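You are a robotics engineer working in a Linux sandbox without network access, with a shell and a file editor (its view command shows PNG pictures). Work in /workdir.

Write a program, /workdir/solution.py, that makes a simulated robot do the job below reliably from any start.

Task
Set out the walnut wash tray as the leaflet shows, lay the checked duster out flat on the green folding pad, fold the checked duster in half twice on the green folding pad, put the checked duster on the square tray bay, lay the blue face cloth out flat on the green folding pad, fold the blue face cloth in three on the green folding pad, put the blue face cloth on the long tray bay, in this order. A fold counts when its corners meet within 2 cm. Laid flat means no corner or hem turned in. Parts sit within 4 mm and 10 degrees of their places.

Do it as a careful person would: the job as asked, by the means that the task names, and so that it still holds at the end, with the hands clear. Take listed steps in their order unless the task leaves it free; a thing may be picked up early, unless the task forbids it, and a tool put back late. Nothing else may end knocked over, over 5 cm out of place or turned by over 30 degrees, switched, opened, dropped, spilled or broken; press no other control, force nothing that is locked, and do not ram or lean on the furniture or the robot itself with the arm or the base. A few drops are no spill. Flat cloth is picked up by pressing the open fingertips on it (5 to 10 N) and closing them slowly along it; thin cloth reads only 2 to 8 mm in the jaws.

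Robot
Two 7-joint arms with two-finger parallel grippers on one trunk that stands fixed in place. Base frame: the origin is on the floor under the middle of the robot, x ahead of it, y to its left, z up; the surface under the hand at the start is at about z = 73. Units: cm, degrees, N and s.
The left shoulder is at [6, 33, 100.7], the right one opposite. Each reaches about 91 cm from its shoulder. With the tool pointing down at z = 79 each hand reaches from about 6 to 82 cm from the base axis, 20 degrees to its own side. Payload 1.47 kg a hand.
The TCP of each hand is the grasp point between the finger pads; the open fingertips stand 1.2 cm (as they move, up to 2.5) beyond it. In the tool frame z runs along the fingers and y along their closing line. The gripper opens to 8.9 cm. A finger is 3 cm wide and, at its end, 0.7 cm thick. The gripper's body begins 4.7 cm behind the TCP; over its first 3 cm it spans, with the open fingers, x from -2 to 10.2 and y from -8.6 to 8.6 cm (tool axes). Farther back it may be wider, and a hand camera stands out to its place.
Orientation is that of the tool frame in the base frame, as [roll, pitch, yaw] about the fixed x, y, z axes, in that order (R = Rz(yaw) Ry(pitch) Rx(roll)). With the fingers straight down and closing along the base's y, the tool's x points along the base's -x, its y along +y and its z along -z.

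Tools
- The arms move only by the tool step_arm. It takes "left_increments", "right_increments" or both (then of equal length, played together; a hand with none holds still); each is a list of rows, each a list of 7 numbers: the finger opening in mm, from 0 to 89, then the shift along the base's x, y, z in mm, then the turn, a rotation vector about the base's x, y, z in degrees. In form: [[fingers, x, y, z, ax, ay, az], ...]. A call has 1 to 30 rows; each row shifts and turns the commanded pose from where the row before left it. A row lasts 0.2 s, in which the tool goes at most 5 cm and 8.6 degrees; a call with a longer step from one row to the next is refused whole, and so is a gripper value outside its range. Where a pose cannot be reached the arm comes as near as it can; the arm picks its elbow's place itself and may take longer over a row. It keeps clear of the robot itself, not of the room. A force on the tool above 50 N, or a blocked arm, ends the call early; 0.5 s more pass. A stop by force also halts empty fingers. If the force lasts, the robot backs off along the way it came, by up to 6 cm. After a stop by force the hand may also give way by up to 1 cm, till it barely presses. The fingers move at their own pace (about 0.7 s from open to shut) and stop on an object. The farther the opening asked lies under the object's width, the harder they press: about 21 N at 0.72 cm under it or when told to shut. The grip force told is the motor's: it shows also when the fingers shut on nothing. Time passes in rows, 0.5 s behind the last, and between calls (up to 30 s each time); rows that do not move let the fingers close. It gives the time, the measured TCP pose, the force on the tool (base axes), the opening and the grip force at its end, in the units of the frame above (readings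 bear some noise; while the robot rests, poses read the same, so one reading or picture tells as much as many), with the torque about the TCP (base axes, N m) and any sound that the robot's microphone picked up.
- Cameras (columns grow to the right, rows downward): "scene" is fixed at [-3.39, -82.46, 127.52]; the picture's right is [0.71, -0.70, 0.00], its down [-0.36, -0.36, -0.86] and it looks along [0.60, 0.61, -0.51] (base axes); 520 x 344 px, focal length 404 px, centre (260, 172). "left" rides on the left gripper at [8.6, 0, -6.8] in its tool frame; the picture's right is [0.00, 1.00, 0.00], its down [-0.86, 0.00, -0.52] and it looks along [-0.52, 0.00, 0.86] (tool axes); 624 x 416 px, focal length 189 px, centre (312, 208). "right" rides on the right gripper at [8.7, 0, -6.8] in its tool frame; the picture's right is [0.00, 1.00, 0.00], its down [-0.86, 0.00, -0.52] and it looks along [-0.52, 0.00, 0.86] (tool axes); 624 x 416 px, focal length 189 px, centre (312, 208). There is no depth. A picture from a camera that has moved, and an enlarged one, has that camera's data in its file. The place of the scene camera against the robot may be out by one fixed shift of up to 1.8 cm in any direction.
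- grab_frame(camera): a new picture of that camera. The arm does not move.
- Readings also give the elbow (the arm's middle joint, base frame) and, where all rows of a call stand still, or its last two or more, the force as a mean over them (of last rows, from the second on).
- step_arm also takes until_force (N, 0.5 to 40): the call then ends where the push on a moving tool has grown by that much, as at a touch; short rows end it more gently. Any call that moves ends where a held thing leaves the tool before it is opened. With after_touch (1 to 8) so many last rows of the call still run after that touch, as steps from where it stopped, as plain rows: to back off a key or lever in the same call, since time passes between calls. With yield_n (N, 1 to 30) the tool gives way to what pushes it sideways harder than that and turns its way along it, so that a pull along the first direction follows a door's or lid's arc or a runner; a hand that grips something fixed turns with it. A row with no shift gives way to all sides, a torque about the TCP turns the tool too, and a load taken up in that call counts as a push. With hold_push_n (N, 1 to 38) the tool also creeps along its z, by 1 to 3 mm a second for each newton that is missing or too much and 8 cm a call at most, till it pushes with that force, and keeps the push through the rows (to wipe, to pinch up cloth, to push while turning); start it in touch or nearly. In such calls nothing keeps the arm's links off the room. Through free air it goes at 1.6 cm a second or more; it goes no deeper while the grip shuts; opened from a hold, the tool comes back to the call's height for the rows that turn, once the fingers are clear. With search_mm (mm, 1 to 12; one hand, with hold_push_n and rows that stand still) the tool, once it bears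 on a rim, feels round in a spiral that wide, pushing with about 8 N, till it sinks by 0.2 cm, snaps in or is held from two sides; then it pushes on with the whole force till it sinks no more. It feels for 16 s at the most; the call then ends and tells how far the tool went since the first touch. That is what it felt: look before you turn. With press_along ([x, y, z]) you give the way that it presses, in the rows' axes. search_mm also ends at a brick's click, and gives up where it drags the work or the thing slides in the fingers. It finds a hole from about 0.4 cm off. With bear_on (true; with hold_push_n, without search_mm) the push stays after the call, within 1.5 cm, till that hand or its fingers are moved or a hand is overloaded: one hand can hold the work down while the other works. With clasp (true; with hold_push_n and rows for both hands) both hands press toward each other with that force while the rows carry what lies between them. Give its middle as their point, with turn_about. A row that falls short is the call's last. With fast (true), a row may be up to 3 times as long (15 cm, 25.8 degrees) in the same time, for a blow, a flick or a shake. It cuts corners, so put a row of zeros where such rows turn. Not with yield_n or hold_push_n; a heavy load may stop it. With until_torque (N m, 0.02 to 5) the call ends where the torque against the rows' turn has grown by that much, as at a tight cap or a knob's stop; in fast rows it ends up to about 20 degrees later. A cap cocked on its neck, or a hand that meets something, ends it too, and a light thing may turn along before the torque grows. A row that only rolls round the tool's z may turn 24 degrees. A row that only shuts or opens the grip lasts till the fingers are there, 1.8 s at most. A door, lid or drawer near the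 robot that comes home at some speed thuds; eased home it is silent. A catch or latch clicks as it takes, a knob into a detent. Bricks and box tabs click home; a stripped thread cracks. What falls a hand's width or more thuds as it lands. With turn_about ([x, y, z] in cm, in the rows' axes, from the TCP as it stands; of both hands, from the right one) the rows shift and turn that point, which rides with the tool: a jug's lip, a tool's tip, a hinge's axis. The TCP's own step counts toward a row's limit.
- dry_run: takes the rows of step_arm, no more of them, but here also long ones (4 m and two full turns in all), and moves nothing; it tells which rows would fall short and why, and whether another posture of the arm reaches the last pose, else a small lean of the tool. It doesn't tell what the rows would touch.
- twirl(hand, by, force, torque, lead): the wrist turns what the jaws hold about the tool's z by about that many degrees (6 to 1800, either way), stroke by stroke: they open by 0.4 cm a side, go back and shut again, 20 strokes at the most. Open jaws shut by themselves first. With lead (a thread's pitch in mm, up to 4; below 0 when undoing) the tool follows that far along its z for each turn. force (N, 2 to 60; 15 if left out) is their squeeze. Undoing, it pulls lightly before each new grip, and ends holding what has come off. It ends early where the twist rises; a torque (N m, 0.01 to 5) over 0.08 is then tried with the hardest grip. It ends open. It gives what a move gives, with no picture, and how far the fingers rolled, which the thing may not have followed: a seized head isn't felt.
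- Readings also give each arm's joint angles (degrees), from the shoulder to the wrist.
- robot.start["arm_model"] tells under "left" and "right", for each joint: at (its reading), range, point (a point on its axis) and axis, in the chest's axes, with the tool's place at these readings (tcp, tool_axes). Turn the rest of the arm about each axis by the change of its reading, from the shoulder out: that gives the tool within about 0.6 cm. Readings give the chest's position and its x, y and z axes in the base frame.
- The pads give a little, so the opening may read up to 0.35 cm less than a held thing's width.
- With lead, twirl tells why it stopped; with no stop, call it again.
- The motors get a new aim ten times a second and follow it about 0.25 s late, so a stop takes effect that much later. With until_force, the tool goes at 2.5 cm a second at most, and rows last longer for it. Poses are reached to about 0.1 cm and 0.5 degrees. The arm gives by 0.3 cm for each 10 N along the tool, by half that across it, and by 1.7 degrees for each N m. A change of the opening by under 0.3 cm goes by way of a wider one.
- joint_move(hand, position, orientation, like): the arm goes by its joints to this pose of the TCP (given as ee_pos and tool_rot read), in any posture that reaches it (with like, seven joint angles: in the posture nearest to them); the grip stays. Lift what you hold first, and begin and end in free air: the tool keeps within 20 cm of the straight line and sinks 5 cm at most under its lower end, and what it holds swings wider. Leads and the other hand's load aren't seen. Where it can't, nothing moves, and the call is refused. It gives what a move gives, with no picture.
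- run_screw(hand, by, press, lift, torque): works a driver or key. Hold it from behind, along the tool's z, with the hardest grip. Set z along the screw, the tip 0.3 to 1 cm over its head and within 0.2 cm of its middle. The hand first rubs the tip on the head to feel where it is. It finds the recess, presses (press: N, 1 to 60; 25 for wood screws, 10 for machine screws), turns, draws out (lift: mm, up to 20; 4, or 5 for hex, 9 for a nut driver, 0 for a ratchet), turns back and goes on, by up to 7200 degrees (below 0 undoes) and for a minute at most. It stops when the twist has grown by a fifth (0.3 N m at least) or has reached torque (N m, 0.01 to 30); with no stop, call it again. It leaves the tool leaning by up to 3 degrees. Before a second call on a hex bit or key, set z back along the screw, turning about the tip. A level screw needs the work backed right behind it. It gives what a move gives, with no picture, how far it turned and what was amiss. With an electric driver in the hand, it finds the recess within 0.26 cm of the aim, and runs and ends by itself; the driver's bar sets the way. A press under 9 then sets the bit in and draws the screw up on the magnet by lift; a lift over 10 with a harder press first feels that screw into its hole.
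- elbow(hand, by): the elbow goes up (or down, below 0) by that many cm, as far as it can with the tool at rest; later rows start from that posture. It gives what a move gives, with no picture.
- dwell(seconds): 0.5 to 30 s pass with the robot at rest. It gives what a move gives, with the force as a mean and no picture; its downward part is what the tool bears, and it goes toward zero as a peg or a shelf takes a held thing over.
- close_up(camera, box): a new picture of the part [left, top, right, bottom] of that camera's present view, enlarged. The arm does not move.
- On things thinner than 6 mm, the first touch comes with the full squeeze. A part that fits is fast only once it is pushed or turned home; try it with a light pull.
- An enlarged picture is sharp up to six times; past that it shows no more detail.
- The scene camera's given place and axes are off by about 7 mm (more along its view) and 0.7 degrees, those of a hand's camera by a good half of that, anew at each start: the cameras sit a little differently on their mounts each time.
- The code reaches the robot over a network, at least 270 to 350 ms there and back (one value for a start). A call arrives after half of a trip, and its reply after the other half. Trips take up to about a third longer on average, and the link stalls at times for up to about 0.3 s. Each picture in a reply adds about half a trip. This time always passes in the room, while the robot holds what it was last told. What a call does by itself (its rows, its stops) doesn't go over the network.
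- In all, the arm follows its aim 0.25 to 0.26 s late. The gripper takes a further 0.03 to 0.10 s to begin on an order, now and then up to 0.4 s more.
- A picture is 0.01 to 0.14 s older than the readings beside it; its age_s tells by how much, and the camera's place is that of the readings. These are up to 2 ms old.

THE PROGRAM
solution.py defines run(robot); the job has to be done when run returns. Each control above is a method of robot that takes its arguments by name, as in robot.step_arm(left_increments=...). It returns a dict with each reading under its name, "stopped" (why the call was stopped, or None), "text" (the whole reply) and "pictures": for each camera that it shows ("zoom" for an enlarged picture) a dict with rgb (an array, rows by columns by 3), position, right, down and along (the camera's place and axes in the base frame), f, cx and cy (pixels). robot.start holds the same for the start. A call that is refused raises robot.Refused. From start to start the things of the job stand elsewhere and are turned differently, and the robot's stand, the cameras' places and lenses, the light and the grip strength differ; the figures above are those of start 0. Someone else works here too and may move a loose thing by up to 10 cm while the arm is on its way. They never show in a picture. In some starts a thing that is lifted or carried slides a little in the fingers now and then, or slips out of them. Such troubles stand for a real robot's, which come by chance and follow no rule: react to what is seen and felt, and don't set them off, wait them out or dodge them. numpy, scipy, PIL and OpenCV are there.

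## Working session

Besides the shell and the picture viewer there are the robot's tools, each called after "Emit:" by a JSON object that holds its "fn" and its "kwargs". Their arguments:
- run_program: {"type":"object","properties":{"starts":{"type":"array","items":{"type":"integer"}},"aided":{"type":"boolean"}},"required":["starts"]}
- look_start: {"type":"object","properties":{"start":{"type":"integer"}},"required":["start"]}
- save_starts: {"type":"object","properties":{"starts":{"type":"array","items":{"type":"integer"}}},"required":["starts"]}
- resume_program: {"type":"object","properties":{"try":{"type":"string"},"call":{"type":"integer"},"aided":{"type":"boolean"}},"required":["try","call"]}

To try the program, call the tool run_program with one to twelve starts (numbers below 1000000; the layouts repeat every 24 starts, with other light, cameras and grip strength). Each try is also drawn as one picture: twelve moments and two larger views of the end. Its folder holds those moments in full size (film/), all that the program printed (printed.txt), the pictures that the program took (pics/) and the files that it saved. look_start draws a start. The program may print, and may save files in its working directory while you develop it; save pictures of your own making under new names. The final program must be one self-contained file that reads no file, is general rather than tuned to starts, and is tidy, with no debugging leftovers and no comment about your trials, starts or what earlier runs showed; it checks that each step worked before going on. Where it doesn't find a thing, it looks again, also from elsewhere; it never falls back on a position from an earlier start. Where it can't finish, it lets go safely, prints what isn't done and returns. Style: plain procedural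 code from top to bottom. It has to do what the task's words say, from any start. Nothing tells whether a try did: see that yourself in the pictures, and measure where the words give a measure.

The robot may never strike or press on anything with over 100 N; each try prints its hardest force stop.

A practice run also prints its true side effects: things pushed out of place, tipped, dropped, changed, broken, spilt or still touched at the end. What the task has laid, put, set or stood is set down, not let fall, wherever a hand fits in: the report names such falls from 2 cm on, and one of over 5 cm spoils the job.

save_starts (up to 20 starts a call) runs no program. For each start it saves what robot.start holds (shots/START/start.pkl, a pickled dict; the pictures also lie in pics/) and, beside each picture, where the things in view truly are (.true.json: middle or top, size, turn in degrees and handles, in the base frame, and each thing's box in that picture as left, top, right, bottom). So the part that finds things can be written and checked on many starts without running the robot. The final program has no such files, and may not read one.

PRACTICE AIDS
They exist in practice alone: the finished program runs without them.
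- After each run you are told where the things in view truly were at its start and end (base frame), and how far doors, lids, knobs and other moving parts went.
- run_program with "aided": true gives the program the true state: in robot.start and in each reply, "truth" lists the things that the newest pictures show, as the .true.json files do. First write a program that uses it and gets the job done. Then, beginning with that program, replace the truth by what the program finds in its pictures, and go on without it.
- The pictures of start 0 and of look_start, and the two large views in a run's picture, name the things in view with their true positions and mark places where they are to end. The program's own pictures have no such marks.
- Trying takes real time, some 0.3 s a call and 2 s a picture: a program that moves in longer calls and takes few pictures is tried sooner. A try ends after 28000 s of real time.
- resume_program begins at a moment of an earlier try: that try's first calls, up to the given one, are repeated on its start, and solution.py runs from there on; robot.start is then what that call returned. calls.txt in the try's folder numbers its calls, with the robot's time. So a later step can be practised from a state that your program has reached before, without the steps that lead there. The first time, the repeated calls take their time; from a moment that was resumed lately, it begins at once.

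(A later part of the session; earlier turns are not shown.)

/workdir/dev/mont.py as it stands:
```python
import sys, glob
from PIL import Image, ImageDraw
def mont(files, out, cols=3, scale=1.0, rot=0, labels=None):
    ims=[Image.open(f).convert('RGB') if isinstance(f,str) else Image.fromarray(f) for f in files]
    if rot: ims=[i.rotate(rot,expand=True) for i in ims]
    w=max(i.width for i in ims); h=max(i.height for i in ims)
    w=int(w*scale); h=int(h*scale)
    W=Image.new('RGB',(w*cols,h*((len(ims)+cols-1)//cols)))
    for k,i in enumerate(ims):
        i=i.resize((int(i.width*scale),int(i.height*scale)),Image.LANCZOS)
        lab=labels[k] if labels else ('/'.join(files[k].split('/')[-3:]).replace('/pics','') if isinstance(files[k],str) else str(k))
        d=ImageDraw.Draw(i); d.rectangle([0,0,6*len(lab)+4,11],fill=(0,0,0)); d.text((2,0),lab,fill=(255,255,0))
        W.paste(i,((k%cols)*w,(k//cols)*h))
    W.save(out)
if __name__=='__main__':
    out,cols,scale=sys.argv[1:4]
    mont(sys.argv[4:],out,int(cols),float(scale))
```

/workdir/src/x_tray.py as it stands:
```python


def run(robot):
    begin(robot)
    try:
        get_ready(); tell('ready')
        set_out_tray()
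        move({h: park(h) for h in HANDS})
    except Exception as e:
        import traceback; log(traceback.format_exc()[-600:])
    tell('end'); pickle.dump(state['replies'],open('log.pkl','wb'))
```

```bash
cd /workdir; cat src/c_cloth.py; cat src/x_exp1.py; cat dev/mm.py dev/ed.py dev/lay.py
```

```text
# ---------------------------------------------------------------- seeing cloth

DUSTER, FACE_CLOTH = 'checked duster', 'blue face cloth'
CLOTH_SIZE = {DUSTER: 28.0, FACE_CLOTH: 26.0}
CLOTH_Z = PAD_Z + 0.2


def cloth_mask(pic, cloth, blur=0.8):
    red, blue, green = hues(pic, blur)
    if cloth == DUSTER:
        mask = (red > 0.12) & (blue > 0.02 - 0.25 * red) & (red > blue)
    else:
        mask = (blue > 0.1) & (red < -0.1) & (red > -0.4 - 2 * blue)
    mask &= pic['rgb'].max(2) > 35
    found = patches(cv2.morphologyEx(mask.astype(np.uint8), cv2.MORPH_CLOSE, np.ones((5, 5), np.uint8)), 150)
    return found[0] if found else None


def outline(pic, cloth, z=CLOTH_Z):
    """The cloth's outline on the table, anticlockwise with a point every millimetre, or None."""
    mask = cloth_mask(pic, cloth)
    if mask is None:
        return None
    line = gaussian_filter1d(on_plane(pic, border(mask), z), 1.0, axis=0, mode='wrap')
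    if cross(line, np.roll(line, -1, 0)).sum() < 0:
        line = line[::-1]
    line = np.vstack([line, line[:1]])
    run = np.r_[0, np.cumsum(np.linalg.norm(np.diff(line, axis=0), axis=1))]
    return np.stack([np.interp(np.arange(0, run[-1], 0.1), run, line[:, k]) for k in range(2)], 1)


def area(line):
    return cross(line, np.roll(line, -1, 0)).sum() / 2


def straight_line(points):
    """A point on the best line through the points, its direction, and their scatter about it."""
    middle = points.mean(0)
    _, spread, ways = np.linalg.svd(points - middle, full_matrices=False)
    return middle, ways[0], spread[1] / math.sqrt(len(points))


def corners(line):
    """The outline's convex corners, each with a 'flaw' that is small for a true corner of the cloth."""
    count, found = len(line), []
    before, after = line - np.roll(line, 15, 0), np.roll(line, -15, 0) - line
    turn = np.degrees(np.arctan2(cross(before, after), (before * after).sum(1)))
    for i in np.nonzero(turn > 45)[0]:
        if turn[i] < turn[(i + np.arange(-15, 16)) % count].max():
            continue
        (m0, back, r0), (m1, on, r1) = [straight_line(line[(i + way * np.arange(5, 35)) % count]) for way in (-1, 1)]
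        back, on = back * np.sign(back @ (m0 - line[i])), on * np.sign(on @ (m1 - line[i]))
        if abs(cross(back, on)) < 0.3:
            continue
        point = m0 + back * cross(m1 - m0, on) / cross(back, on)
        angle = math.degrees(math.acos(back @ on))
        flaw = abs(angle - 90) / 20 + max(r0, r1) / 0.12 + norm(point - line[i]) / 0.6
        found.append(dict(index=i, point=point, back=back, on=on, angle=angle, flaw=flaw))
    return found


def quadrangle(line):
    """The four corners, anticlockwise, in which the outline's straightened sides meet."""
    box = cv2.boxPoints(cv2.minAreaRect(line.astype(np.float32))).astype(float)
    if area(box) < 0:
        box = box[::-1]
    ends = [int(np.argmin(np.linalg.norm(line - corner, axis=1))) for corner in box]
    sides = []
    for first, last in zip(ends, np.roll(ends, -1)):
        count = (last - first) % len(line)
        if count < 20:
            return box
        sides.append(straight_line(line[(first + np.arange(count // 10, count - count // 10)) % len(line)]))
    points = []
    for (m0, d0, _), (m1, d1, _) in zip(sides[-1:] + sides[:-1], sides):
        if abs(cross(d0, d1)) < 0.5:
            return box
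        points.append(m0 + d0 * cross(m1 - m0, d1) / cross(d0, d1))
    return np.array(points)


def side_lengths(quad):
    return np.linalg.norm(np.roll(quad, -1, 0) - quad, axis=1)


def corner_gaps(line, quad):
    return np.array([np.linalg.norm(line - corner, axis=1).min() for corner in quad])


def look_at_pad(cloth):
    """Both hands draw back, and the left camera takes the cloth's outline from over the pad."""
    middle = at(state['pad'], PAD_Z)
    move({'left': viewpoint(middle - [2, 0, 0], 38, 180), 'right': park('right')})
    line = outline(close_up('left', middle, 21), cloth)
    if line is not None:  # DEV
        q = quadrangle(line); log('LOOK area', round(area(line)), 'sides', side_lengths(q).round(1), 'gaps', corner_gaps(line, q).round(1), 'mid', (q.mean(0) - middle[:2]).round(1), 'K', [(*(k['point'] - middle[:2]).round().astype(int).tolist(), round(k['angle']), round(float(k['flaw']), 1)) for k in corners(line)])  # DEV
    return line


# ---------------------------------------------------------------- handling cloth

def holds_cloth(hand):
    return jaws(hand) > 0.07


def pinch(grips, opening, force=7):
    """Presses the open fingertips on the cloth and closes them along it. grips maps hands to (place, yaw)."""
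    move({h: goal(at(xy, PAD_Z + TIP + 7), yaw, (0, 0), opening) for h, (xy, yaw) in grips.items()},
         {h: goal(at(xy, PAD_Z + TIP + 0.7)) for h, (xy, _) in grips.items()})
    move({**{h: goal() for h in grips}, 'rows': 3}, {**{h: goal(grip=0) for h in grips}, 'rows': 5, 'ease': True},
         {'rows': 1}, hold_push_n=force)
    tell('pinched')  # DEV


def hanging_place():
    return np.array([min(state['pad'][0] - 3, 42), state['pad'][1], 122.0])


def inward(hand, lean):
    return 0, -SIDE[hand] * lean


def pick_up_heap(cloth, line):
    """The left hand takes the heap near its outermost lobe and holds it up over the pad."""
    reach = np.linalg.norm(line - line.mean(0), axis=1) - 100 * (line[:, 0] < state['pad'][0] - PAD_HALF)
    lobe = line[np.argmax(reach)]
    way = unit(line[np.linalg.norm(line - lobe, axis=1) < 6].mean(0) - lobe)
    spot = lobe + 4 * way
    pinch({'left': (spot, yaw_to_close_along('left', spot, left_of(way), 225))}, 60)
    move({'left': goal(at(spot, 100))}, {'left': goal(hanging_place(), OUTWARD['left'], inward('left', 35))})
    if not holds_cloth('left'):
        raise Trouble('the cloth was not picked up')


def lowest_pixel(pic, cloth):
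    mask = cloth_mask(pic, cloth)
    if mask is None:
        raise Trouble('the hanging cloth is not seen')
    pixels = all_pixels(pic)[mask]
    ray = rays(pic, pixels)
    slope = ray[:, 2] / np.abs(ray[:, 1])
    return pixels[slope < slope.min() + 1.5 / pic['f']].mean(0)


def take_lowest_point(hand, cloth):
    """The hand takes the lowest point of the cloth that hangs from the other. Returns the hanging length."""
    side, top = SIDE[hand], place(OTHER[hand])
    attitude = OUTWARD[hand], inward(hand, 70)
    move({hand: goal([top[0], top[1] + 22 * side, 98], *attitude, 89)})
    pic = picture(hand)
    ray = rays(pic, lowest_pixel(pic, cloth))
    height = max(pic['position'][2] + ray[2] * (top[1] - pic['position'][1]) / ray[1] + 5.5, 89)
    pics = []
    for shift in (-7, 7):
        move({hand: goal([top[0] + shift, top[1] + 15 * side, height])})
        pics.append(picture(hand))
    tip = triangulate(pics, [lowest_pixel(pic, cloth) for pic in pics])
    log('tip', tip, 'len', norm(tip - top))  # DEV
    if norm((tip - top)[:2]) > 16 or not 12 < top[2] - tip[2] < 42:
        raise Trouble('the lowest point of the cloth is not clear')
    fingers = axes(hand)[:, 2]
    spot = tip + 1.6 * UP - 0.3 * fingers
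    move({hand: goal(spot - 8 * fingers, grip=80)}, {hand: goal(spot), 'step': 3}, {hand: goal(grip=0), 'rows': 5})
    tell('took')  # DEV
    return norm(tip - top)


def hand_over(hand):
    """The hand that holds the low end goes up, while the other comes down and lets go."""
    giver, start, top = OTHER[hand], place(hand), hanging_place()
    span, legs = 0.85 * norm(start - place(giver)), []
    for part, angle in ((0.5, 55), (1, 110)):
        point = start + (top - start) * part
        apart = span * np.array([0, SIDE[giver] * math.sin(math.radians(angle)), math.cos(math.radians(angle))])
        legs.append({hand: goal(point, lean=inward(hand, 70 - 35 * part)), 'step': 4,
                     giver: goal(point + apart, lean=inward(giver, 35))})
    move(*legs)
    move({giver: goal(grip=70), 'rows': 3}, {giver: goal(place(giver) + [0, 6 * SIDE[giver], 2])})


def take_opposite_corners(cloth, holder):
    """The hands take the lowest point in turn, until the cloth hangs at the length of its diagonal."""
    hand, taken = OTHER[holder], 0
    for _ in range(6):
        if not holds_cloth(OTHER[hand]):
            raise Trouble('the cloth slipped')
        length = take_lowest_point(hand, cloth)
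        if not holds_cloth(hand):
            move({hand: goal(grip=89), 'rows': 3}, {hand: goal(place(hand) + [0, 9 * SIDE[hand], 2])})
            continue
        taken += 1
        if (taken > 1 and length > 1.05 * CLOTH_SIZE[cloth]) or taken == 4:
            return
        hand_over(hand)
        hand = OTHER[hand]
    raise Trouble('no corner was caught')


def abreast(middle, z, span, way, lean=(0, 0), splay=0):
    """Goals for both hands side by side, the left hand in the given direction from the right."""
    return {h: goal(at(middle + SIDE[h] * span / 2 * way, z), OUTWARD[h] + heading(way) - 90,
                    np.asarray(lean) - SIDE[h] * splay * way) for h in HANDS}


def draw_down(pose, end, ahead, drop, drag=4):
    """Legs that lay hanging cloth down by drawing it along. pose(place, z) gives the hands' goals."""
    start = end - (drop + drag) * ahead
    return [pose(start, PAD_Z + drop + 5), {**pose(start + drag * ahead, PAD_Z + drop), 'step': 2.5},
            {**pose(end - 2 * ahead, PAD_Z + TIP + 2.5), 'step': 3}]


def let_go(hands, opening=45):
    move({**{h: goal(grip=opening) for h in hands}, 'rows': 4, 'ease': True},
         {h: goal(place(h) + 8 * UP) for h in hands})


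def take_neighbouring_corner(cloth):
    """Lays the cloth as a triangle from its diagonal; the right hand goes over to the apex."""
    pad, size, across = state['pad'][:2], CLOTH_SIZE[cloth], np.array([0.0, 1.0])
    low = min(HANDS, key=lambda h: place(h)[2])
    span, side = norm(place('left') - place('right')) + 1, SIDE[low]
    middle = at(pad + [4, 0], 105)
    move({low: goal(middle + span * np.array([0, 0.33 * side, -0.3]), lean=inward(low, 50)),
          OTHER[low]: goal(middle - span * np.array([0, 0.33 * side, -0.3]), lean=inward(OTHER[low], 30))},
         *draw_down(lambda xy, z: abreast(xy, z, span, across, splay=20), pad - [12, 0], np.array([-1, 0]), 0.66 * size),
         {**abreast(pad - [12, 0], PAD_Z + TIP + 0.5, span, across, splay=20), 'step': 2})
    move({'right': goal(grip=40), 'rows': 3}, {'right': goal(place('right') + [0, -3, 8])},
         {'right': viewpoint(at(pad - [0, 6], PAD_Z), 32, OUTWARD['right'], 15)})
    line = outline(close_up('right', at(pad, PAD_Z), 20), cloth)
    found = [] if line is None else corners(line)
    log('apex', [(*(k['point'] - pad).round().astype(int).tolist(), round(k['angle']), round(float(k['flaw']), 1), round(norm(k['point'] - place('left')[:2]))) for k in found])  # DEV
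    found = [k for k in found if norm(k['point'] - place('left')[:2]) > 0.6 * size]
    if not found or not holds_cloth('left'):
        raise Trouble('no corner shows')
    apex = max(found, key=lambda k: k['point'][0] - 2 * k['flaw'])
    spot = apex['point'] + 2.0 * apex['on'] + 2.2 * apex['back']
    pinch({'right': (spot, yaw_to_close_along('right', spot, apex['back'], 90))}, 45)
    span = norm(place('left') - place('right'))
    move({h: goal(place(h) + 10 * UP) for h in HANDS}, abreast(pad + [5, 0], 106, span, across))
    if not all(holds_cloth(h) for h in HANDS):
        raise Trouble('a corner slipped')
    move({**{h: goal(place(h) + [0, 3 * SIDE[h], 0]) for h in HANDS}, 'rows': 10}, until_force=2.5)
    tell('taut')  # DEV
    span = norm(place('left') - place('right')) - 0.7
    end = pad - [size / 2 - 2, 0]
    move(*draw_down(lambda xy, z: abreast(xy, z, span, across), end, np.array([-1, 0]), size - 2, 3),
         {**abreast(end, PAD_Z + TIP + 0.5, span, across), 'step': 2})
    let_go(HANDS)


def best_hem(cloth, line, facing):
    """Two corners that end a whole hem (the right-hand one first), and the hem's outward normal."""
    size, found, best = CLOTH_SIZE[cloth], [k for k in corners(line) if k['flaw'] < 3.5], None
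    for first in found:
        for second in found:
            hem = second['point'] - first['point']
            if not 0.85 * size < norm(hem) < 1.08 * size or abs(unit(hem)[1]) < 0.7:
                continue
            between = line[np.arange(first['index'], first['index'] + (second['index'] - first['index']) % len(line)) % len(line)]
            bow, normal = np.abs(cross(between - first['point'], unit(hem))).max(), -left_of(unit(hem))
            flaw = first['flaw'] + second['flaw'] + bow + abs(norm(hem) - size) - 3 * facing * normal[0]
            if bow < 3 and (best is None or flaw < best[0]):
                best = flaw, sorted([first['point'], second['point']], key=lambda p: p[1]), normal
    return best and best[1:]


def put_down_anyhow():
    """Lowers whatever cloth the hands hold onto the pad and lets go."""
    holders = [h for h in HANDS if state['grip'][h] < 5 and holds_cloth(h)]
    free = [h for h in HANDS if h not in holders]
    if free:
        move({**{h: goal(grip=89) for h in free}, 'rows': 3}, {h: goal(at(place(h), max(place(h)[2], 90))) for h in free},
             {h: park(h) for h in free})
    if holders:
        pad, span = state['pad'][:2], 16 * (len(holders) - 1)
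        legs = [abreast(pad + [6, 0], 100, span, np.array([0.0, 1.0])), abreast(pad - [6, 0], 79, span, np.array([0.0, 1.0]))]
        move(*[{h: leg[h] for h in holders} for leg in legs])
        let_go(holders, 60)


LAY={0: [44.28, 13.46, 100.36, 39.15, -24.67, 106.24], 1: [42.33, 18.68, 101.1, 35.23, -60.4, 101.43], 2: [43.9, 34.62, 105.88, 40.7, -53.02, 106.68], 3: [36.87, 13.17, 107.6, 33.26, -62.38, 98.76], 4: [43.78, 15.01, 105.75, 40.8, -21.86, 107.69], 5: [47.48, 15.26, 97.05, 35.02, -60.63, 101.34], 6: [43.8, 14.95, 99.72, 45.74, -28.57, 103.9], 7: [41.11, 21.31, 105.96, 46.68, -64.76, 99.88], 8: [47.51, 27.54, 101.84, 46.99, -64.39, 105.39], 9: [49.18, 11.56, 97.78, 33.22, -62.4, 101.9], 10: [39.55, 24.02, 104.21, 54.38, -8.93, 99.73], 11: [39.86, 23.5, 103.84, 44.79, -11.66, 104.46], 12: [56.92, 31.8, 99.68, 61.31, -19.17, 97.56], 13: [49.37, 20.31, 97.17, 35.26, -60.37, 105.53], 14: [41.62, 20.23, 104.04, 44.39, -67.52, 103.49], 15: [44.69, 38.35, 101.82, 50.25, -59.56, 100.51], 16: [49.24, 33.67, 97.41, 45.59, -8.03, 102.76], 17: [42.21, 19.03, 101.82, 47.09, -28.04, 102.4], 18: [48.66, 21.99, 97.19, 47.34, -63.94, 100.98], 19: [47.95, 32.76, 102.8, 38.91, -55.88, 104.99], 20: [45.0, 10.72, 98.35, 43.37, -28.65, 102.9], 21: [42.51, 18.3, 106.47, 35.38, -60.23, 101.67], 22: [38.8, 25.25, 105.68, 59.81, -21.16, 97.55], 23: [47.71, 23.99, 97.42, 49.21, -22.22, 98.74]}
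def layout():
    v=np.array(state['robot'].start['left_ee_pos']+state['robot'].start['right_ee_pos']); return min(LAY,key=lambda k:np.linalg.norm(v-LAY[k]))
def peek(hands=('left',)):
    for h in hands: close_up(h, place(h)+2*axes(h)[:,2], 4.5)
Y=np.array([0.,1.])
VAR={'A':(45,2.7),'B':(45,1.2),'C':(30,0.8),'D':(40,1.7)}
def relay(cloth, ends, normal, v):
    pad,size=state['pad'][:2],CLOTH_SIZE[cloth]
    opening,inset=VAR[v]; way=unit(ends[1]-ends[0]); side_in=2.6 if v=='D' else 1.8
    G={h:e-inset*normal-SIDE[h]*side_in*way for h,e in zip(('right','left'),ends)}
    span=norm(G['left']-G['right']); off={h:(-90*SIDE[h] if v=='D' else 0) for h in HANDS}
    pinch({h:(G[h],OUTWARD[h]+heading(way)-90+off[h]) for h in HANDS},opening)
    ahead=np.array([np.sign(normal[0]),0.])
    def pose(xy,z,sp=span): return {h:goal(at(xy+SIDE[h]*sp/2*Y,z),OUTWARD[h]+off[h],(0,0)) for h in HANDS}
    move({h:goal(place(h)+4*UP-at(2*normal,0)) for h in HANDS}); peek(); tell('lift '+v)
    if not all(holds_cloth(h) for h in HANDS): raise Trouble('pinch failed '+v)
    hold={'A':4.5,'B':2.2,'C':1.6,'D':2}[v]
    end=pad+ahead*(size/2-hold)
    move(pose(pad,PAD_Z+size+3),*draw_down(pose,end+ahead*(3 if v=='A' else 1),ahead,size-hold+2))
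    if not all(holds_cloth(h) for h in HANDS): raise Trouble('slipped '+v)
    if v=='A': move({**pose(end+2*ahead,PAD_Z+TIP+2),'step':1.5},{**pose(end,PAD_Z+TIP+0.5),'step':1})
    elif v=='D': move({**pose(end,PAD_Z+TIP+2),'step':1.5},{**pose(end,PAD_Z+TIP+0.5,span-3),'step':1})
    else: move({**pose(end,PAD_Z+TIP+0.4),'step':1})
    peek()
    if v in 'AD':
        sh={h:(2.3*ahead if v=='A' else SIDE[h]*1.5*Y) for h in HANDS}
        move({**{h:goal() for h in HANDS},'rows':2},{**{h:goal(place(h)+at(sh[h],0),grip=opening) for h in HANDS},'rows':6,'ease':True},hold_push_n=4)
    else:
        move({**{h:goal(place(h)+at(ahead*1.5,0),grip=opening) for h in HANDS},'rows':6,'ease':True})
    peek()
    move({h:goal(place(h)+8*UP) for h in HANDS})
    return -ahead[0]

def frame(line):
    q=quadrangle(line); k=int(np.argmin(q[:,0]+q[:,1])); return np.roll(q,-k,0)   # near right, far right, far left, near left

def lift_fold(cloth,q,part,whole):
    pad,size=state['pad'][:2],CLOTH_SIZE[cloth]
    r=q[0]+(q[1]-q[0])*part; l=q[3]+(q[2]-q[3])*part; way=unit(l-r); ahead=-left_of(way)
    G={'left':l-1.8*way,'right':r+1.8*way}; span=norm(G['left']-G['right']); mid=(l+r)/2
    pinch({h:(G[h],OUTWARD[h]+heading(way)-90) for h in HANDS},40)
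    length=size*part
    move({**abreast(mid,PAD_Z+length+2.5,span,way),'step':2}); peek(); picture('left'); tell('lifted')
    if whole:
        end=pad+[length/2-2,0]; ahead=np.array([1.,0]); way=Y
        move(*draw_down(lambda xy,z:abreast(xy,z,span,way),end,ahead,length+0.5,3))
    else:
        end=mid+ahead*(2*length-1.5)
        move({**abreast(mid+ahead*(length-1),PAD_Z+length+1.5,span,way),'step':2},{**abreast(end-2*ahead,PAD_Z+TIP+3,span,way,-15*ahead),'step':2})
    move({**abreast(end,PAD_Z+TIP+0.3,span,way,-45*ahead),'step':1}); peek()
    move({**{h:goal(grip=22) for h in HANDS},'rows':4,'ease':True},{**{h:goal(place(h)+at(3*ahead,3)) for h in HANDS},'step':1.5}); peek()
    move({h:goal(place(h)+6*UP) for h in HANDS})

def over_fold(cloth,q,far,travel,v):
    opening,inset=VAR[v]
    r,l=(q[1],q[2]) if far else (q[0],q[3]); way=unit(l-r); ahead=left_of(way)*(1 if far else -1)
    G={'left':l-1.8*way+inset*ahead,'right':r+1.8*way+inset*ahead}; span=norm(G['left']-G['right']); mid=(l+r)/2
    pinch({h:(G[h],OUTWARD[h]+heading(way)-90) for h in HANDS},opening)
    legs=[]
    R=travel/2
    for a in (30,60,90,120,150,180):
        t=math.radians(a); lean=-ahead*55*max(0,a-60)/120
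        tip=at(mid+ahead*(R-(R-1.5)*math.cos(t)),PAD_Z+0.9+0.8*(R-1.5)*math.sin(t))
        p=tip-2.0*tool_axes([0,*lean])[:,2]+0.5*UP
        legs.append({**abreast(p[:2],p[2],span,way,lean),'step':2})
    move(*legs[:3]); peek(); move(*legs[3:]); peek(); tell('over')
    move({**{h:goal(grip=22) for h in HANDS},'rows':4,'ease':True},{**{h:goal(place(h)+at(3*ahead,2.5)) for h in HANDS},'step':1.5}); peek()
    move({h:goal(place(h)+6*UP) for h in HANDS})

def second_fold(q,opening,force):
    pad=state['pad'][:2]; mid=q.mean(0); way=unit(q[2]+q[3]-q[0]-q[1]); h='left'
    pinch({h:(mid,yaw_to_close_along(h,mid,way,180))},opening,force)
    move({h:goal(at(mid,PAD_Z+17)),'step':2}); peek(); close_up('right',at(mid,82),12); tell('lifted2')
    end=pad+5*Y
    move(*draw_down(lambda xy,z:{h:goal(at(xy,z),180,(0,0))},end,Y,14.5,3),{h:goal(at(end,PAD_Z+TIP+0.6),180,-45*Y),'step':1}); peek()
    move({h:goal(grip=28),'rows':4,'ease':True},{h:goal(place(h)+at(3*Y,3)),'step':1.5},{h:goal(place(h)+at(3*Y,9))})

def run(robot):
    begin(robot)
    n=layout(); cloth=DUSTER if n%2==0 else FACE_CLOTH; size=CLOTH_SIZE[cloth]
    try:
        get_ready(); tell('ready')
        pad=state['pad'][:2]
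        move({'left':viewpoint(at(pad+[2,24],PAD_Z),38,180)})
        line=outline(picture('left'),cloth,74)
        facing=0; passes=0; flat=False
        for attempt in range(8):
            try:
                hem=best_hem(cloth,line,facing) if attempt and area(line)>0.55*size**2 else None
                if hem:
                    v='ABCD'[(n//2+passes)%4]; passes+=1; log('RELAY',v)
                    facing=relay(cloth,*hem,v)
                else:
                    log('HEAP'); pick_up_heap(cloth,line); take_opposite_corners(cloth,'left'); take_neighbouring_corner(cloth); facing=1
            except Trouble as e:
                log('TROUBLE',e); put_down_anyhow()
            line=look_at_pad(cloth)
            q=quadrangle(line)
            flat=side_lengths(q).min()>size-1.5 and corner_gaps(line,q).max()<1.0
            if (passes>=2 and flat) or passes>=4 or state['reading']['clock']>400: break
        if area(line)>0.85*size**2:
            m=(n//2)%3; log('FOLD',m)
            if cloth==DUSTER:
                if m<2: lift_fold(cloth,frame(line),0.5,True)
                else: over_fold(cloth,frame(line),True,size,'BC'[n//6%2])
                line=look_at_pad(cloth)
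                second_fold(frame(line),(45,70)[n//2%2],9); look_at_pad(cloth)
            elif m==0:
                lift_fold(cloth,frame(line),1/3,False); look_at_pad(cloth)
            else:
                over_fold(cloth,frame(line),True,size*2/3,'BC'[m-1]); line=look_at_pad(cloth)
                over_fold(cloth,frame(line),False,size*2/3,'BC'[m-1]); look_at_pad(cloth)
    except Exception as e:
        import traceback; log(traceback.format_exc()[-400:])
    tell('end'); pickle.dump(state['replies'],open('log.pkl','wb'))
#!/usr/bin/env python3
"""mm.py cols scale run:idx,idx,a-b ...   (indices count the pngs of a run; negative from the end)"""
import sys,glob,os
sys.path.insert(0,'/workdir/dev')
from mont import mont
out='/workdir/dev/m.png'
if os.path.exists(out): os.remove(out)
fs=[]
for a in sys.argv[3:]:
    if a.endswith('.png'):
        if os.path.exists(a): fs.append(a)
        continue
    run,ix=a.split(':'); r,s=run.split('/')
    F=sorted(glob.glob(f'/workdir/runs/{int(r):03d}_start{s}/pics/*.png'),key=lambda f:(int(os.path.basename(f).split('_')[0]),f))
    for i in ix.split(','):
        if '~' in i: a,b=i.split('~'); fs+=F[int(a):int(b) if b else None]
        elif -len(F)<=int(i)<len(F): fs.append(F[int(i)])
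mont(fs,out,int(sys.argv[1]),float(sys.argv[2]))
class Ed:
    def __init__(s,p): s.p='/workdir/src/'+p; s.s=open(s.p).read()
    def rep(s,a,b):
        assert s.s.count(a)==1,(a,s.s.count(a)); s.s=s.s.replace(a,b)
    def fn(s,name,new):
        """replace a whole top-level function"""
        i=s.s.index('def '+name+'('); j=s.s.find('\n\n\n',i); j=len(s.s.rstrip('\n')) if j<0 else j
        if new: s.s=s.s[:i]+new.strip('\n')+s.s[j:]
        else: s.s=s.s[:i]+s.s[j+3:]
    def save(s): open(s.p,'w').write(s.s)
import json,glob,numpy as np,cv2,pickle
from PIL import Image
COL={'white soap dish':(255,255,255),'lilac guest soap':(200,150,220),'teal tooth mug':(0,160,170),'green shampoo bottle':(0,220,0),'orange shower gel bottle':(255,140,0),'pink lotion bottle':(255,110,160)}
def things(n):
    T={}
    for f in glob.glob(f'/workdir/shots/{n}/pics/*.true.json'):
        for t in json.load(open(f))['things']: T[t['name']]=t
    return T
if __name__=='__main__':
  W=np.zeros((6*230,4*390,3),np.uint8)+60
  for n in range(24):
    T=things(n); ox,oy=(n%4)*390,(n//4)*230
    def px(p): return (int(ox+(55-p[1])*3),int(oy+(92-p[0])*3))
    for k,t in T.items():
        if 'corners' in t:
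            cv2.polylines(W,[np.array([px(c) for c in t['corners']])],True,(255,0,0) if 'dust' in k else (60,120,255),1); continue
        c=t.get('centre',t.get('top')); s=t['size']
        if 'bottle' in k or 'mug' in k: cv2.circle(W,px(c),int(s[0]*1.5),COL[k],-1); continue
        a=np.radians(t['yaw']); u=np.array([np.cos(a),np.sin(a)]); v=np.array([-u[1],u[0]])
        q=np.array([px(np.array(c[:2])+i*u*s[0]/2+j*v*s[1]/2) for i,j in ((1,1),(1,-1),(-1,-1),(-1,1))])
        if k in COL: cv2.fillPoly(W,[q],COL[k])
        else: cv2.polylines(W,[q],True,(150,150,100),1)
    P=T['green folding pad']['top']
    cv2.line(W,px((P[0]+35,P[1]+15)),px((P[0]+35,P[1]-21)),(200,200,200),1)
    for y in (33,-33): cv2.ellipse(W,px((6,y)),(int(66*3),int(66*3)),0,250,290,(110,110,110),1)
    cv2.putText(W,f'{n} P{P[:2]}',(ox+4,oy+14),0,0.45,(255,255,0))
    print(n,P[:2],[(k.split()[0][:2],*t['centre'][:2],int(t['yaw'])) if k.split()[0] in('white','lilac') else (k.split()[0][:2],*t['centre'][:2]) for k,t in T.items() if k in COL])
  Image.fromarray(W).save('/workdir/dev/m.png')
```

View /workdir/start0/pics/000_scene.png

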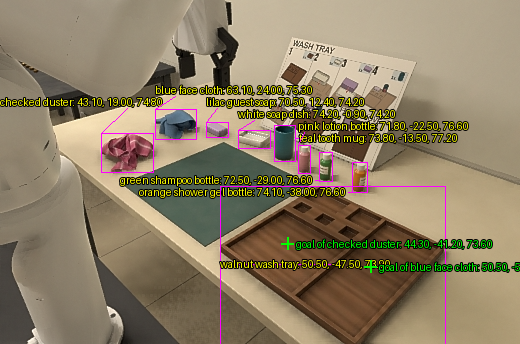

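```bash
cd /workdir; cat src/a_base.py src/b_tray.py src/c_cloth.py src/x_tray.py > solution.py; python3 -c "import solution"
```

```text
(no output)
```

Emit:
{"fn": "run_program", "kwargs": {"starts": [0,3,5,14,16,17,20,23], "aided": true}}

```text
start 0: the program ran to its end; ended at 824 s after 431 calls; force stops 0; side effects: none; picture: runs/014_start0/film.png
truly, at the start (base frame, cm): white soap dish middle [74.2, -0.9, 74.2], turned -75.0 degrees; lilac guest soap middle [70.5, 12.4, 74.2], turned 88.0 degrees; teal tooth mug middle [73.8, -13.5, 77.2], turned -121.0 degrees; green shampoo bottle middle [72.5, -29.0, 76.6], turned -93.0 degrees; orange shower gel bottle middle [74.1, -38.0, 76.6], turned 12.0 degrees; pink lotion bottle middle [71.8, -22.5, 76.6], turned 65.0 degrees; checked duster middle [43.1, 19.0, 74.8]; green folding pad top [50.5, -11.5, 73.3], turned 90.0 degrees; square tray bay top [44.3, -41.2, 73.6], turned 90.0 degrees; blue face cloth middle [63.1, 24.0, 75.3]; long tray bay top [50.5, -56.6, 73.6], turned 90.0 degrees; walnut wash tray middle [50.5, -47.5, 73.9], turned -90.0 degrees
truly, at the end (base frame, cm): white soap dish middle [62.6, -37.0, 74.8], turned -90.0 degrees; lilac guest soap middle [62.7, -37.1, 76.0], turned 90.0 degrees; teal tooth mug middle [62.7, -46.8, 77.8], turned -121.0 degrees; green shampoo bottle middle [56.3, -34.8, 77.2], turned -91.0 degrees; orange shower gel bottle middle [56.2, -41.0, 77.2], turned -90.0 degrees; pink lotion bottle middle [56.4, -47.2, 77.2], turned -93.0 degrees; checked duster middle [43.1, 19.0, 74.8]; green folding pad top [50.5, -11.5, 73.3], turned 90.0 degrees; square tray bay top [44.3, -41.1, 73.6], turned 90.0 degrees; blue face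 cloth middle [63.1, 24.0, 75.3]; long tray bay top [50.5, -56.5, 73.6], turned 90.0 degrees; walnut wash tray middle [50.5, -47.4, 73.9], turned -90.0 degrees

start 3: the program ran to its end; ended at 852 s after 453 calls; force stops 0; side effects: none; picture: runs/014_start3/film.png
truly, at the start (base frame, cm): white soap dish middle [71.1, -2.7, 74.2], turned -87.0 degrees; lilac guest soap middle [70.3, 11.3, 74.2], turned 56.0 degrees; teal tooth mug middle [68.9, -14.0, 77.2], turned -161.0 degrees; green shampoo bottle middle [69.6, -42.3, 76.6], turned -92.0 degrees; orange shower gel bottle middle [70.7, -26.9, 76.6], turned 104.0 degrees; pink lotion bottle middle [75.4, -37.0, 76.6], turned -172.0 degrees; checked duster middle [35.9, 15.7, 75.4]; green folding pad top [45.5, -6.5, 73.3], turned 90.0 degrees; square tray bay top [39.3, -36.2, 73.6], turned 90.0 degrees; blue face cloth middle [58.1, 25.9, 75.0]; long tray bay top [45.5, -51.6, 73.6], turned 90.0 degrees; walnut wash tray middle [45.5, -42.5, 73.9], turned -90.0 degrees
truly, at the end (base frame, cm): white soap dish middle [56.7, -31.7, 74.8], turned -89.0 degrees; lilac guest soap middle [57.0, -31.7, 76.0], turned 91.0 degrees; teal tooth mug middle [57.0, -41.5, 77.8], turned -160.0 degrees; green shampoo bottle middle [50.4, -29.8, 77.2], turned -88.0 degrees; orange shower gel bottle middle [50.7, -36.0, 77.2], turned -85.0 degrees; pink lotion bottle middle [50.8, -42.3, 77.2], turned -88.0 degrees; checked duster middle [35.9, 15.7, 75.4]; green folding pad top [45.5, -6.5, 73.3], turned 90.0 degrees; square tray bay top [38.6, -36.3, 73.6], turned 91.0 degrees; blue face cloth middle [58.1, 25.9, 75.0]; long tray bay top [45.1, -51.5, 73.6], turned 91.0 degrees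; walnut wash tray middle [44.9, -42.4, 73.9], turned -89.0 degrees

start 5: the program ran to its end; ended at 872 s after 450 calls; force stops 0; side effects: none; picture: runs/014_start5/film.png
truly, at the start (base frame, cm): white soap dish middle [63.7, -1.0, 74.2], turned -78.0 degrees; lilac guest soap middle [64.8, 14.9, 74.2], turned -172.0 degrees; teal tooth mug middle [64.5, -15.6, 77.2], turned -166.0 degrees; green shampoo bottle middle [67.9, -23.6, 76.6], turned 143.0 degrees; orange shower gel bottle middle [59.9, -36.1, 76.6], turned -115.0 degrees; pink lotion bottle middle [71.8, -34.2, 76.6], turned -104.0 degrees; checked duster middle [27.2, 24.7, 74.5]; green folding pad top [40.5, -1.5, 73.3], turned 90.0 degrees; square tray bay top [34.3, -31.2, 73.6], turned 90.0 degrees; blue face cloth middle [50.0, 35.5, 74.9]; long tray bay top [40.5, -46.6, 73.6], turned 90.0 degrees; walnut wash tray middle [40.5, -37.5, 73.9], turned -90.0 degrees; wash tray leaflet middle [82.1, -2.0, 86.3], turned -88.0 degrees
truly, at the end (base frame, cm): white soap dish middle [52.5, -27.1, 74.8], turned -90.0 degrees; lilac guest soap middle [52.6, -27.0, 76.0], turned -90.0 degrees; teal tooth mug middle [52.4, -36.8, 77.8], turned -167.0 degrees; green shampoo bottle middle [46.3, -24.9, 77.2], turned -91.0 degrees; orange shower gel bottle middle [46.4, -31.1, 77.2], turned -90.0 degrees; pink lotion bottle middle [46.3, -37.3, 77.2], turned -92.0 degrees; checked duster middle [27.2, 24.7, 74.5]; green folding pad top [40.5, -1.5, 73.3], turned 90.0 degrees; square tray bay top [34.3, -31.2, 73.6], turned 90.0 degrees; blue face cloth middle [50.0, 35.5, 74.9]; long tray bay top [40.5, -46.6, 73.6], turned 90.0 degrees; walnut wash tray middle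 [40.5, -37.5, 73.9], turned -90.0 degrees

start 14: the program ran to its end; ended at 892 s after 461 calls; force stops 0; side effects: none; picture: runs/014_start14/film.png
truly, at the start (base frame, cm): white soap dish middle [74.2, 4.4, 74.2], turned -113.0 degrees; lilac guest soap middle [75.4, 16.3, 74.2], turned 169.0 degrees; teal tooth mug middle [74.2, -10.6, 77.2], turned 7.0 degrees; green shampoo bottle middle [77.3, -26.3, 76.6], turned -173.0 degrees; orange shower gel bottle middle [69.6, -25.8, 76.6], turned -89.0 degrees; pink lotion bottle middle [67.4, 18.5, 76.6], turned -92.0 degrees; checked duster middle [45.5, 18.9, 75.3]; green folding pad top [50.5, -1.5, 73.3], turned 90.0 degrees; square tray bay top [44.3, -31.2, 73.6], turned 90.0 degrees; blue face cloth middle [65.4, 30.6, 74.7]; long tray bay top [50.5, -46.6, 73.6], turned 90.0 degrees; walnut wash tray middle [50.5, -37.5, 73.9], turned -90.0 degrees
truly, at the end (base frame, cm): white soap dish middle [62.7, -27.1, 74.8], turned -90.0 degrees; lilac guest soap middle [62.9, -27.0, 76.0], turned 90.0 degrees; teal tooth mug middle [62.6, -37.1, 77.8], turned 6.0 degrees; green shampoo bottle middle [56.4, -24.9, 77.2], turned -92.0 degrees; orange shower gel bottle middle [56.4, -31.2, 77.2], turned -90.0 degrees; pink lotion bottle middle [56.4, -37.4, 77.2], turned -90.0 degrees; checked duster middle [45.5, 18.9, 75.3]; green folding pad top [50.5, -1.5, 73.3], turned 90.0 degrees; square tray bay top [44.3, -31.2, 73.6], turned 90.0 degrees; blue face cloth middle [65.4, 30.6, 74.7]; long tray bay top [50.5, -46.6, 73.6], turned 90.0 degrees; walnut wash tray middle [50.6, -37.5, 73.9], turned -90.0 degrees

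start 16: the program ran to its end; ended at 859 s after 442 calls; force stops 0; side effects: none; picture: runs/014_start16/film.png
truly, at the start (base frame, cm): white soap dish middle [68.4, 10.1, 74.2], turned 90.0 degrees; lilac guest soap middle [60.2, 11.5, 74.2], turned -99.0 degrees; teal tooth mug middle [61.2, -1.8, 77.2], turned 90.0 degrees; green shampoo bottle middle [63.3, 22.8, 76.6], turned 120.0 degrees; orange shower gel bottle middle [68.1, -3.9, 76.6], turned -165.0 degrees; pink lotion bottle middle [61.7, -23.9, 76.6], turned -76.0 degrees; checked duster middle [37.4, 40.0, 74.7]; green folding pad top [40.5, 8.5, 73.3], turned 90.0 degrees; square tray bay top [34.3, -21.2, 73.6], turned 90.0 degrees; blue face cloth middle [53.7, 42.4, 74.8]; long tray bay top [40.5, -36.6, 73.6], turned 90.0 degrees; walnut wash tray middle [40.5, -27.5, 73.9], turned -90.0 degrees; wash tray leaflet middle [82.9, 5.0, 86.3], turned -90.0 degrees
truly, at the end (base frame, cm): white soap dish middle [52.7, -17.1, 74.8], turned 90.0 degrees; lilac guest soap middle [52.9, -17.0, 76.0], turned -90.0 degrees; teal tooth mug middle [52.6, -26.9, 77.8], turned 89.0 degrees; green shampoo bottle middle [46.3, -15.0, 77.2], turned -90.0 degrees; orange shower gel bottle middle [46.4, -21.1, 77.2], turned -91.0 degrees; pink lotion bottle middle [46.3, -27.3, 77.2], turned -90.0 degrees; checked duster middle [37.4, 40.0, 74.7]; green folding pad top [40.5, 8.5, 73.3], turned 90.0 degrees; square tray bay top [34.3, -21.2, 73.6], turned 90.0 degrees; blue face cloth middle [53.7, 42.4, 74.8]; long tray bay top [40.5, -36.6, 73.6], turned 90.0 degrees; walnut wash tray middle [40.5, -27.5, 73.9], turned -90.0 degrees

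start 17: the program ran to its end; ended at 876 s after 472 calls; force stops 0; side effects: none; picture: runs/014_start17/film.png
truly, at the start (base frame, cm): white soap dish middle [69.6, -1.7, 74.2], turned 0.0 degrees; lilac guest soap middle [71.6, 7.9, 74.2], turned -128.0 degrees; teal tooth mug middle [69.8, -14.4, 77.2], turned -2.0 degrees; green shampoo bottle middle [68.1, -32.2, 76.6], turned 118.0 degrees; orange shower gel bottle middle [70.5, -22.8, 76.6], turned -29.0 degrees; pink lotion bottle middle [69.5, -41.0, 76.6], turned 132.0 degrees; checked duster middle [38.2, 17.5, 75.0]; green folding pad top [45.5, -6.5, 73.3], turned 90.0 degrees; square tray bay top [39.3, -36.2, 73.6], turned 90.0 degrees; blue face cloth middle [61.2, 28.8, 74.7]; long tray bay top [45.5, -51.6, 73.6], turned 90.0 degrees; walnut wash tray middle [45.5, -42.5, 73.9], turned -90.0 degrees
truly, at the end (base frame, cm): white soap dish middle [57.5, -32.2, 74.8], turned 90.0 degrees; lilac guest soap middle [57.6, -32.3, 76.0], turned -90.0 degrees; teal tooth mug middle [57.7, -42.1, 77.8], turned -2.0 degrees; green shampoo bottle middle [51.3, -30.1, 77.2], turned -89.0 degrees; orange shower gel bottle middle [51.4, -36.2, 77.2], turned -90.0 degrees; pink lotion bottle middle [51.4, -42.5, 77.2], turned -89.0 degrees; checked duster middle [38.2, 17.5, 75.0]; green folding pad top [45.5, -6.5, 73.3], turned 90.0 degrees; square tray bay top [39.3, -36.2, 73.6], turned 90.0 degrees; blue face cloth middle [61.2, 28.8, 74.7]; long tray bay top [45.5, -51.6, 73.6], turned 90.0 degrees; walnut wash tray middle [45.5, -42.5, 73.9], turned -90.0 degrees

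start 20: the program ran to its end; ended at 835 s after 424 calls; force stops 0; side effects: none; picture: runs/014_start20/film.png
truly, at the start (base frame, cm): white soap dish middle [71.6, -3.2, 74.2], turned -62.0 degrees; lilac guest soap middle [67.7, -26.6, 74.2], turned 172.0 degrees; teal tooth mug middle [67.6, -35.3, 77.2], turned -9.0 degrees; green shampoo bottle middle [75.0, -21.9, 76.6], turned 76.0 degrees; orange shower gel bottle middle [76.7, -36.9, 76.6], turned 15.0 degrees; pink lotion bottle middle [71.8, -15.3, 76.6], turned -51.0 degrees; checked duster middle [35.0, 21.5, 75.1]; green folding pad top [45.5, -6.5, 73.3], turned 90.0 degrees; square tray bay top [39.3, -36.2, 73.6], turned 90.0 degrees; blue face cloth middle [58.4, 18.7, 74.9]; long tray bay top [45.5, -51.6, 73.6], turned 90.0 degrees; walnut wash tray middle [45.5, -42.5, 73.9], turned -90.0 degrees
truly, at the end (base frame, cm): white soap dish middle [57.6, -32.1, 74.8], turned -90.0 degrees; lilac guest soap middle [57.8, -32.1, 76.0], turned 90.0 degrees; teal tooth mug middle [57.6, -41.9, 77.8], turned -9.0 degrees; green shampoo bottle middle [51.4, -30.1, 77.2], turned -90.0 degrees; orange shower gel bottle middle [51.4, -36.1, 77.2], turned -89.0 degrees; pink lotion bottle middle [51.4, -42.3, 77.2], turned -89.0 degrees; checked duster middle [35.0, 21.5, 75.1]; green folding pad top [45.5, -6.5, 73.3], turned 90.0 degrees; square tray bay top [39.3, -36.2, 73.6], turned 90.0 degrees; blue face cloth middle [58.4, 18.7, 74.9]; long tray bay top [45.5, -51.6, 73.6], turned 90.0 degrees; walnut wash tray middle [45.5, -42.5, 73.9], turned -90.0 degrees

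start 23: the program ran to its end; ended at 1283 s after 593 calls; force stops 1, the hardest at 54 N; side effects: none; picture: runs/014_start23/film.png
truly, at the start (base frame, cm): white soap dish middle [62.8, 10.8, 74.2], turned 98.0 degrees; lilac guest soap middle [65.9, 26.6, 74.2], turned 82.0 degrees; teal tooth mug middle [66.6, -7.1, 77.2], turned 63.0 degrees; green shampoo bottle middle [60.3, -31.7, 76.6], turned 21.0 degrees; orange shower gel bottle middle [62.6, -22.1, 76.6], turned 141.0 degrees; pink lotion bottle middle [65.7, -14.1, 76.6], turned -100.0 degrees; checked duster middle [33.2, 27.1, 74.9]; green folding pad top [40.5, -1.5, 73.3], turned 90.0 degrees; square tray bay top [34.3, -31.2, 73.6], turned 90.0 degrees; blue face cloth middle [49.2, 28.0, 75.1]; long tray bay top [40.5, -46.6, 73.6], turned 90.0 degrees; walnut wash tray middle [40.5, -37.5, 73.9], turned -90.0 degrees; wash tray leaflet middle [82.9, -5.0, 86.3], turned -90.0 degrees
truly, at the end (base frame, cm): white soap dish middle [52.7, -43.3, 74.8], turned 85.0 degrees; lilac guest soap middle [52.6, -43.1, 76.0], turned 85.0 degrees; teal tooth mug middle [52.2, -53.2, 77.8], turned 57.0 degrees; green shampoo bottle middle [42.5, -22.6, 74.5], turned -32.0 degrees; orange shower gel bottle middle [46.2, -46.9, 77.2], turned -94.0 degrees; pink lotion bottle middle [45.8, -53.1, 77.2], turned -94.0 degrees; checked duster middle [33.2, 27.1, 74.9]; green folding pad top [40.5, -1.5, 73.3], turned 90.0 degrees; square tray bay top [34.2, -46.1, 73.6], turned 86.0 degrees; blue face cloth middle [49.2, 28.0, 75.1]; long tray bay top [39.3, -61.9, 73.6], turned 86.0 degrees; walnut wash tray middle [40.0, -52.9, 73.9], turned -94.0 degrees
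```

```bash
cd /workdir; cut -c1-230 runs/014_start23/log.txt | grep -v MAP | tail -70
```

```text
751s #72 paper 888888888888888877777777777770000000000000000000000000000000000000000000000000000000000887
751s #72 label 49.0
760s #72 took 2.97 [-0.05, 0.03, -0.01]
760s #72 carry 76.2 [0.75, -7.96]
769s #72 peck [0.07, 0.06, 1.19]
773s #72 peck [0.01, 0.06, 1.19]
776s #72 peck [0.14, 0.05, 1.2]
780s #72 peck [-0.04, 0.12, 1.18]
784s #72 peck [0.05, -0.06, 1.21]
787s #72 peck [0.09, 0.13, 1.2]
791s #72 peck [-0.19, -0.16, 1.01]
794s #72 peck [0.14, -0.02, 1.2]
798s #72 peck [-0.0, 0.21, 1.22]
803s #72 peck [-0.14, -0.19, -0.01]
807s #74 part orange [46.39, -47.33, -3.06] [2.91, 2.92] true [46.5, -47.5, 77.2, -94.0, 0.0]
807s #74 tray [40.14, -53.15, -4.96] 113 0.58
807s #74 sits? [-0.09, 0.06] 0.0 [0.97, 0.97]
811s #76 part green [60.26, -31.49, -87.19] [2.87, 2.87] true [60.3, -31.7, 76.6, 21.0, 0.0]
811s #76 fetch green right [60.26, -31.49, 76.87] [180.0, -0.0, 0.0] 3.0 4.8 room 1.73
821s #76 took 2.98 [0.06, 0.03, 0.08]
821s #76 carry 76.2 [-0.45, 7.99]
828s #76 stood [0.06, -0.03, -0.03] 2.98
832s #78 part green [42.59, -4.22, -9.55] [2.96, 2.96] true [42.7, -4.4, 76.9, 21.0, 0.0]
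847s #81 paper 000000000000000000000000000000000000000000000000000000000088888887888888788888888888888880
847s #81 label -68.0
864s #81 took 2.95 [0.05, -0.06, 0.04]
864s #81 carry 76.2 [-6.4, -4.8]
872s #81 peck [0.03, -0.07, 1.05]
876s #81 peck [0.03, -0.08, 1.09]
880s #81 peck [0.14, -0.09, 1.09]
884s #81 peck [-0.02, -0.04, 1.06]
888s #81 peck [-0.0, -0.02, 1.07]
891s #81 peck [0.14, 0.01, 1.09]
895s #81 peck [-0.02, -0.02, 1.06]
899s #81 peck [0.1, 0.01, 1.07]
903s #81 peck [-0.0, 0.05, 1.08]
906s #81 peck [-0.04, -0.09, 1.07]
910s #81 peck [0.14, 0.01, 1.06]
914s #81 peck [-0.08, 0.05, 1.07]
918s #81 peck [0.02, -0.14, 1.04]
922s #81 peck [0.03, 0.11, 1.05]
939s #81 search [-0.45, 0.41, 1.02]
939s #81 TROUBLE the green shampoo bottle did not go in
939s #81 carry 76.2 [-0.88, 7.95]
945s #81 stood [-0.13, 0.25, 0.99] 2.95
951s #83 part green [42.33, -3.93, 46.14] [2.94, 2.97] true [42.4, -4.1, 76.9, -93.0, 0.0]
965s #86 paper 000000000000000000000000000077777777777777777777777777777778800000000000000000000000000000
965s #86 label 177.0
978s #86 took 2.96 [-0.09, -0.06, -0.02]
978s #86 carry 76.2 [1.0, -7.94]
982s #86 TROUBLE stopped in row 14 (right hand): the held thing left the tool; the commanded pose is now the measured one
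1024s #94 TROUBLE the green shampoo bottle was not found standing anywhere
1066s #102 TROUBLE the green shampoo bottle was not found standing anywhere
1110s #110 TROUBLE the green shampoo bottle was not found standing anywhere
1154s #118 TROUBLE the green shampoo bottle was not found standing anywhere
1195s #126 TROUBLE the green shampoo bottle was not found standing anywhere
1240s #134 TROUBLE the green shampoo bottle was not found standing anywhere
1282s #142 TROUBLE the green shampoo bottle was not found standing anywhere
1282s #142 Traceback (most recent call last):
  File "solution.py", line 1213, in run
    set_out_tray()
    ~~~~~~~~~~~~^^
  File "solution.py", line 924, in set_out_tray
    set_out_part(name)
    ~~~~~~~~~~~~^^^^^^
  File "solution.py", line 907, in set_out_part
    raise Trouble('the %s is not in its place' % name)
<run_path>.Trouble: the green shampoo bottle is not in its place

1282s #142 [end] rt=2049 L[43.86, 30.69, 99.28] w8.89 R[35.45, -34.33, 103.97] w8.86
```

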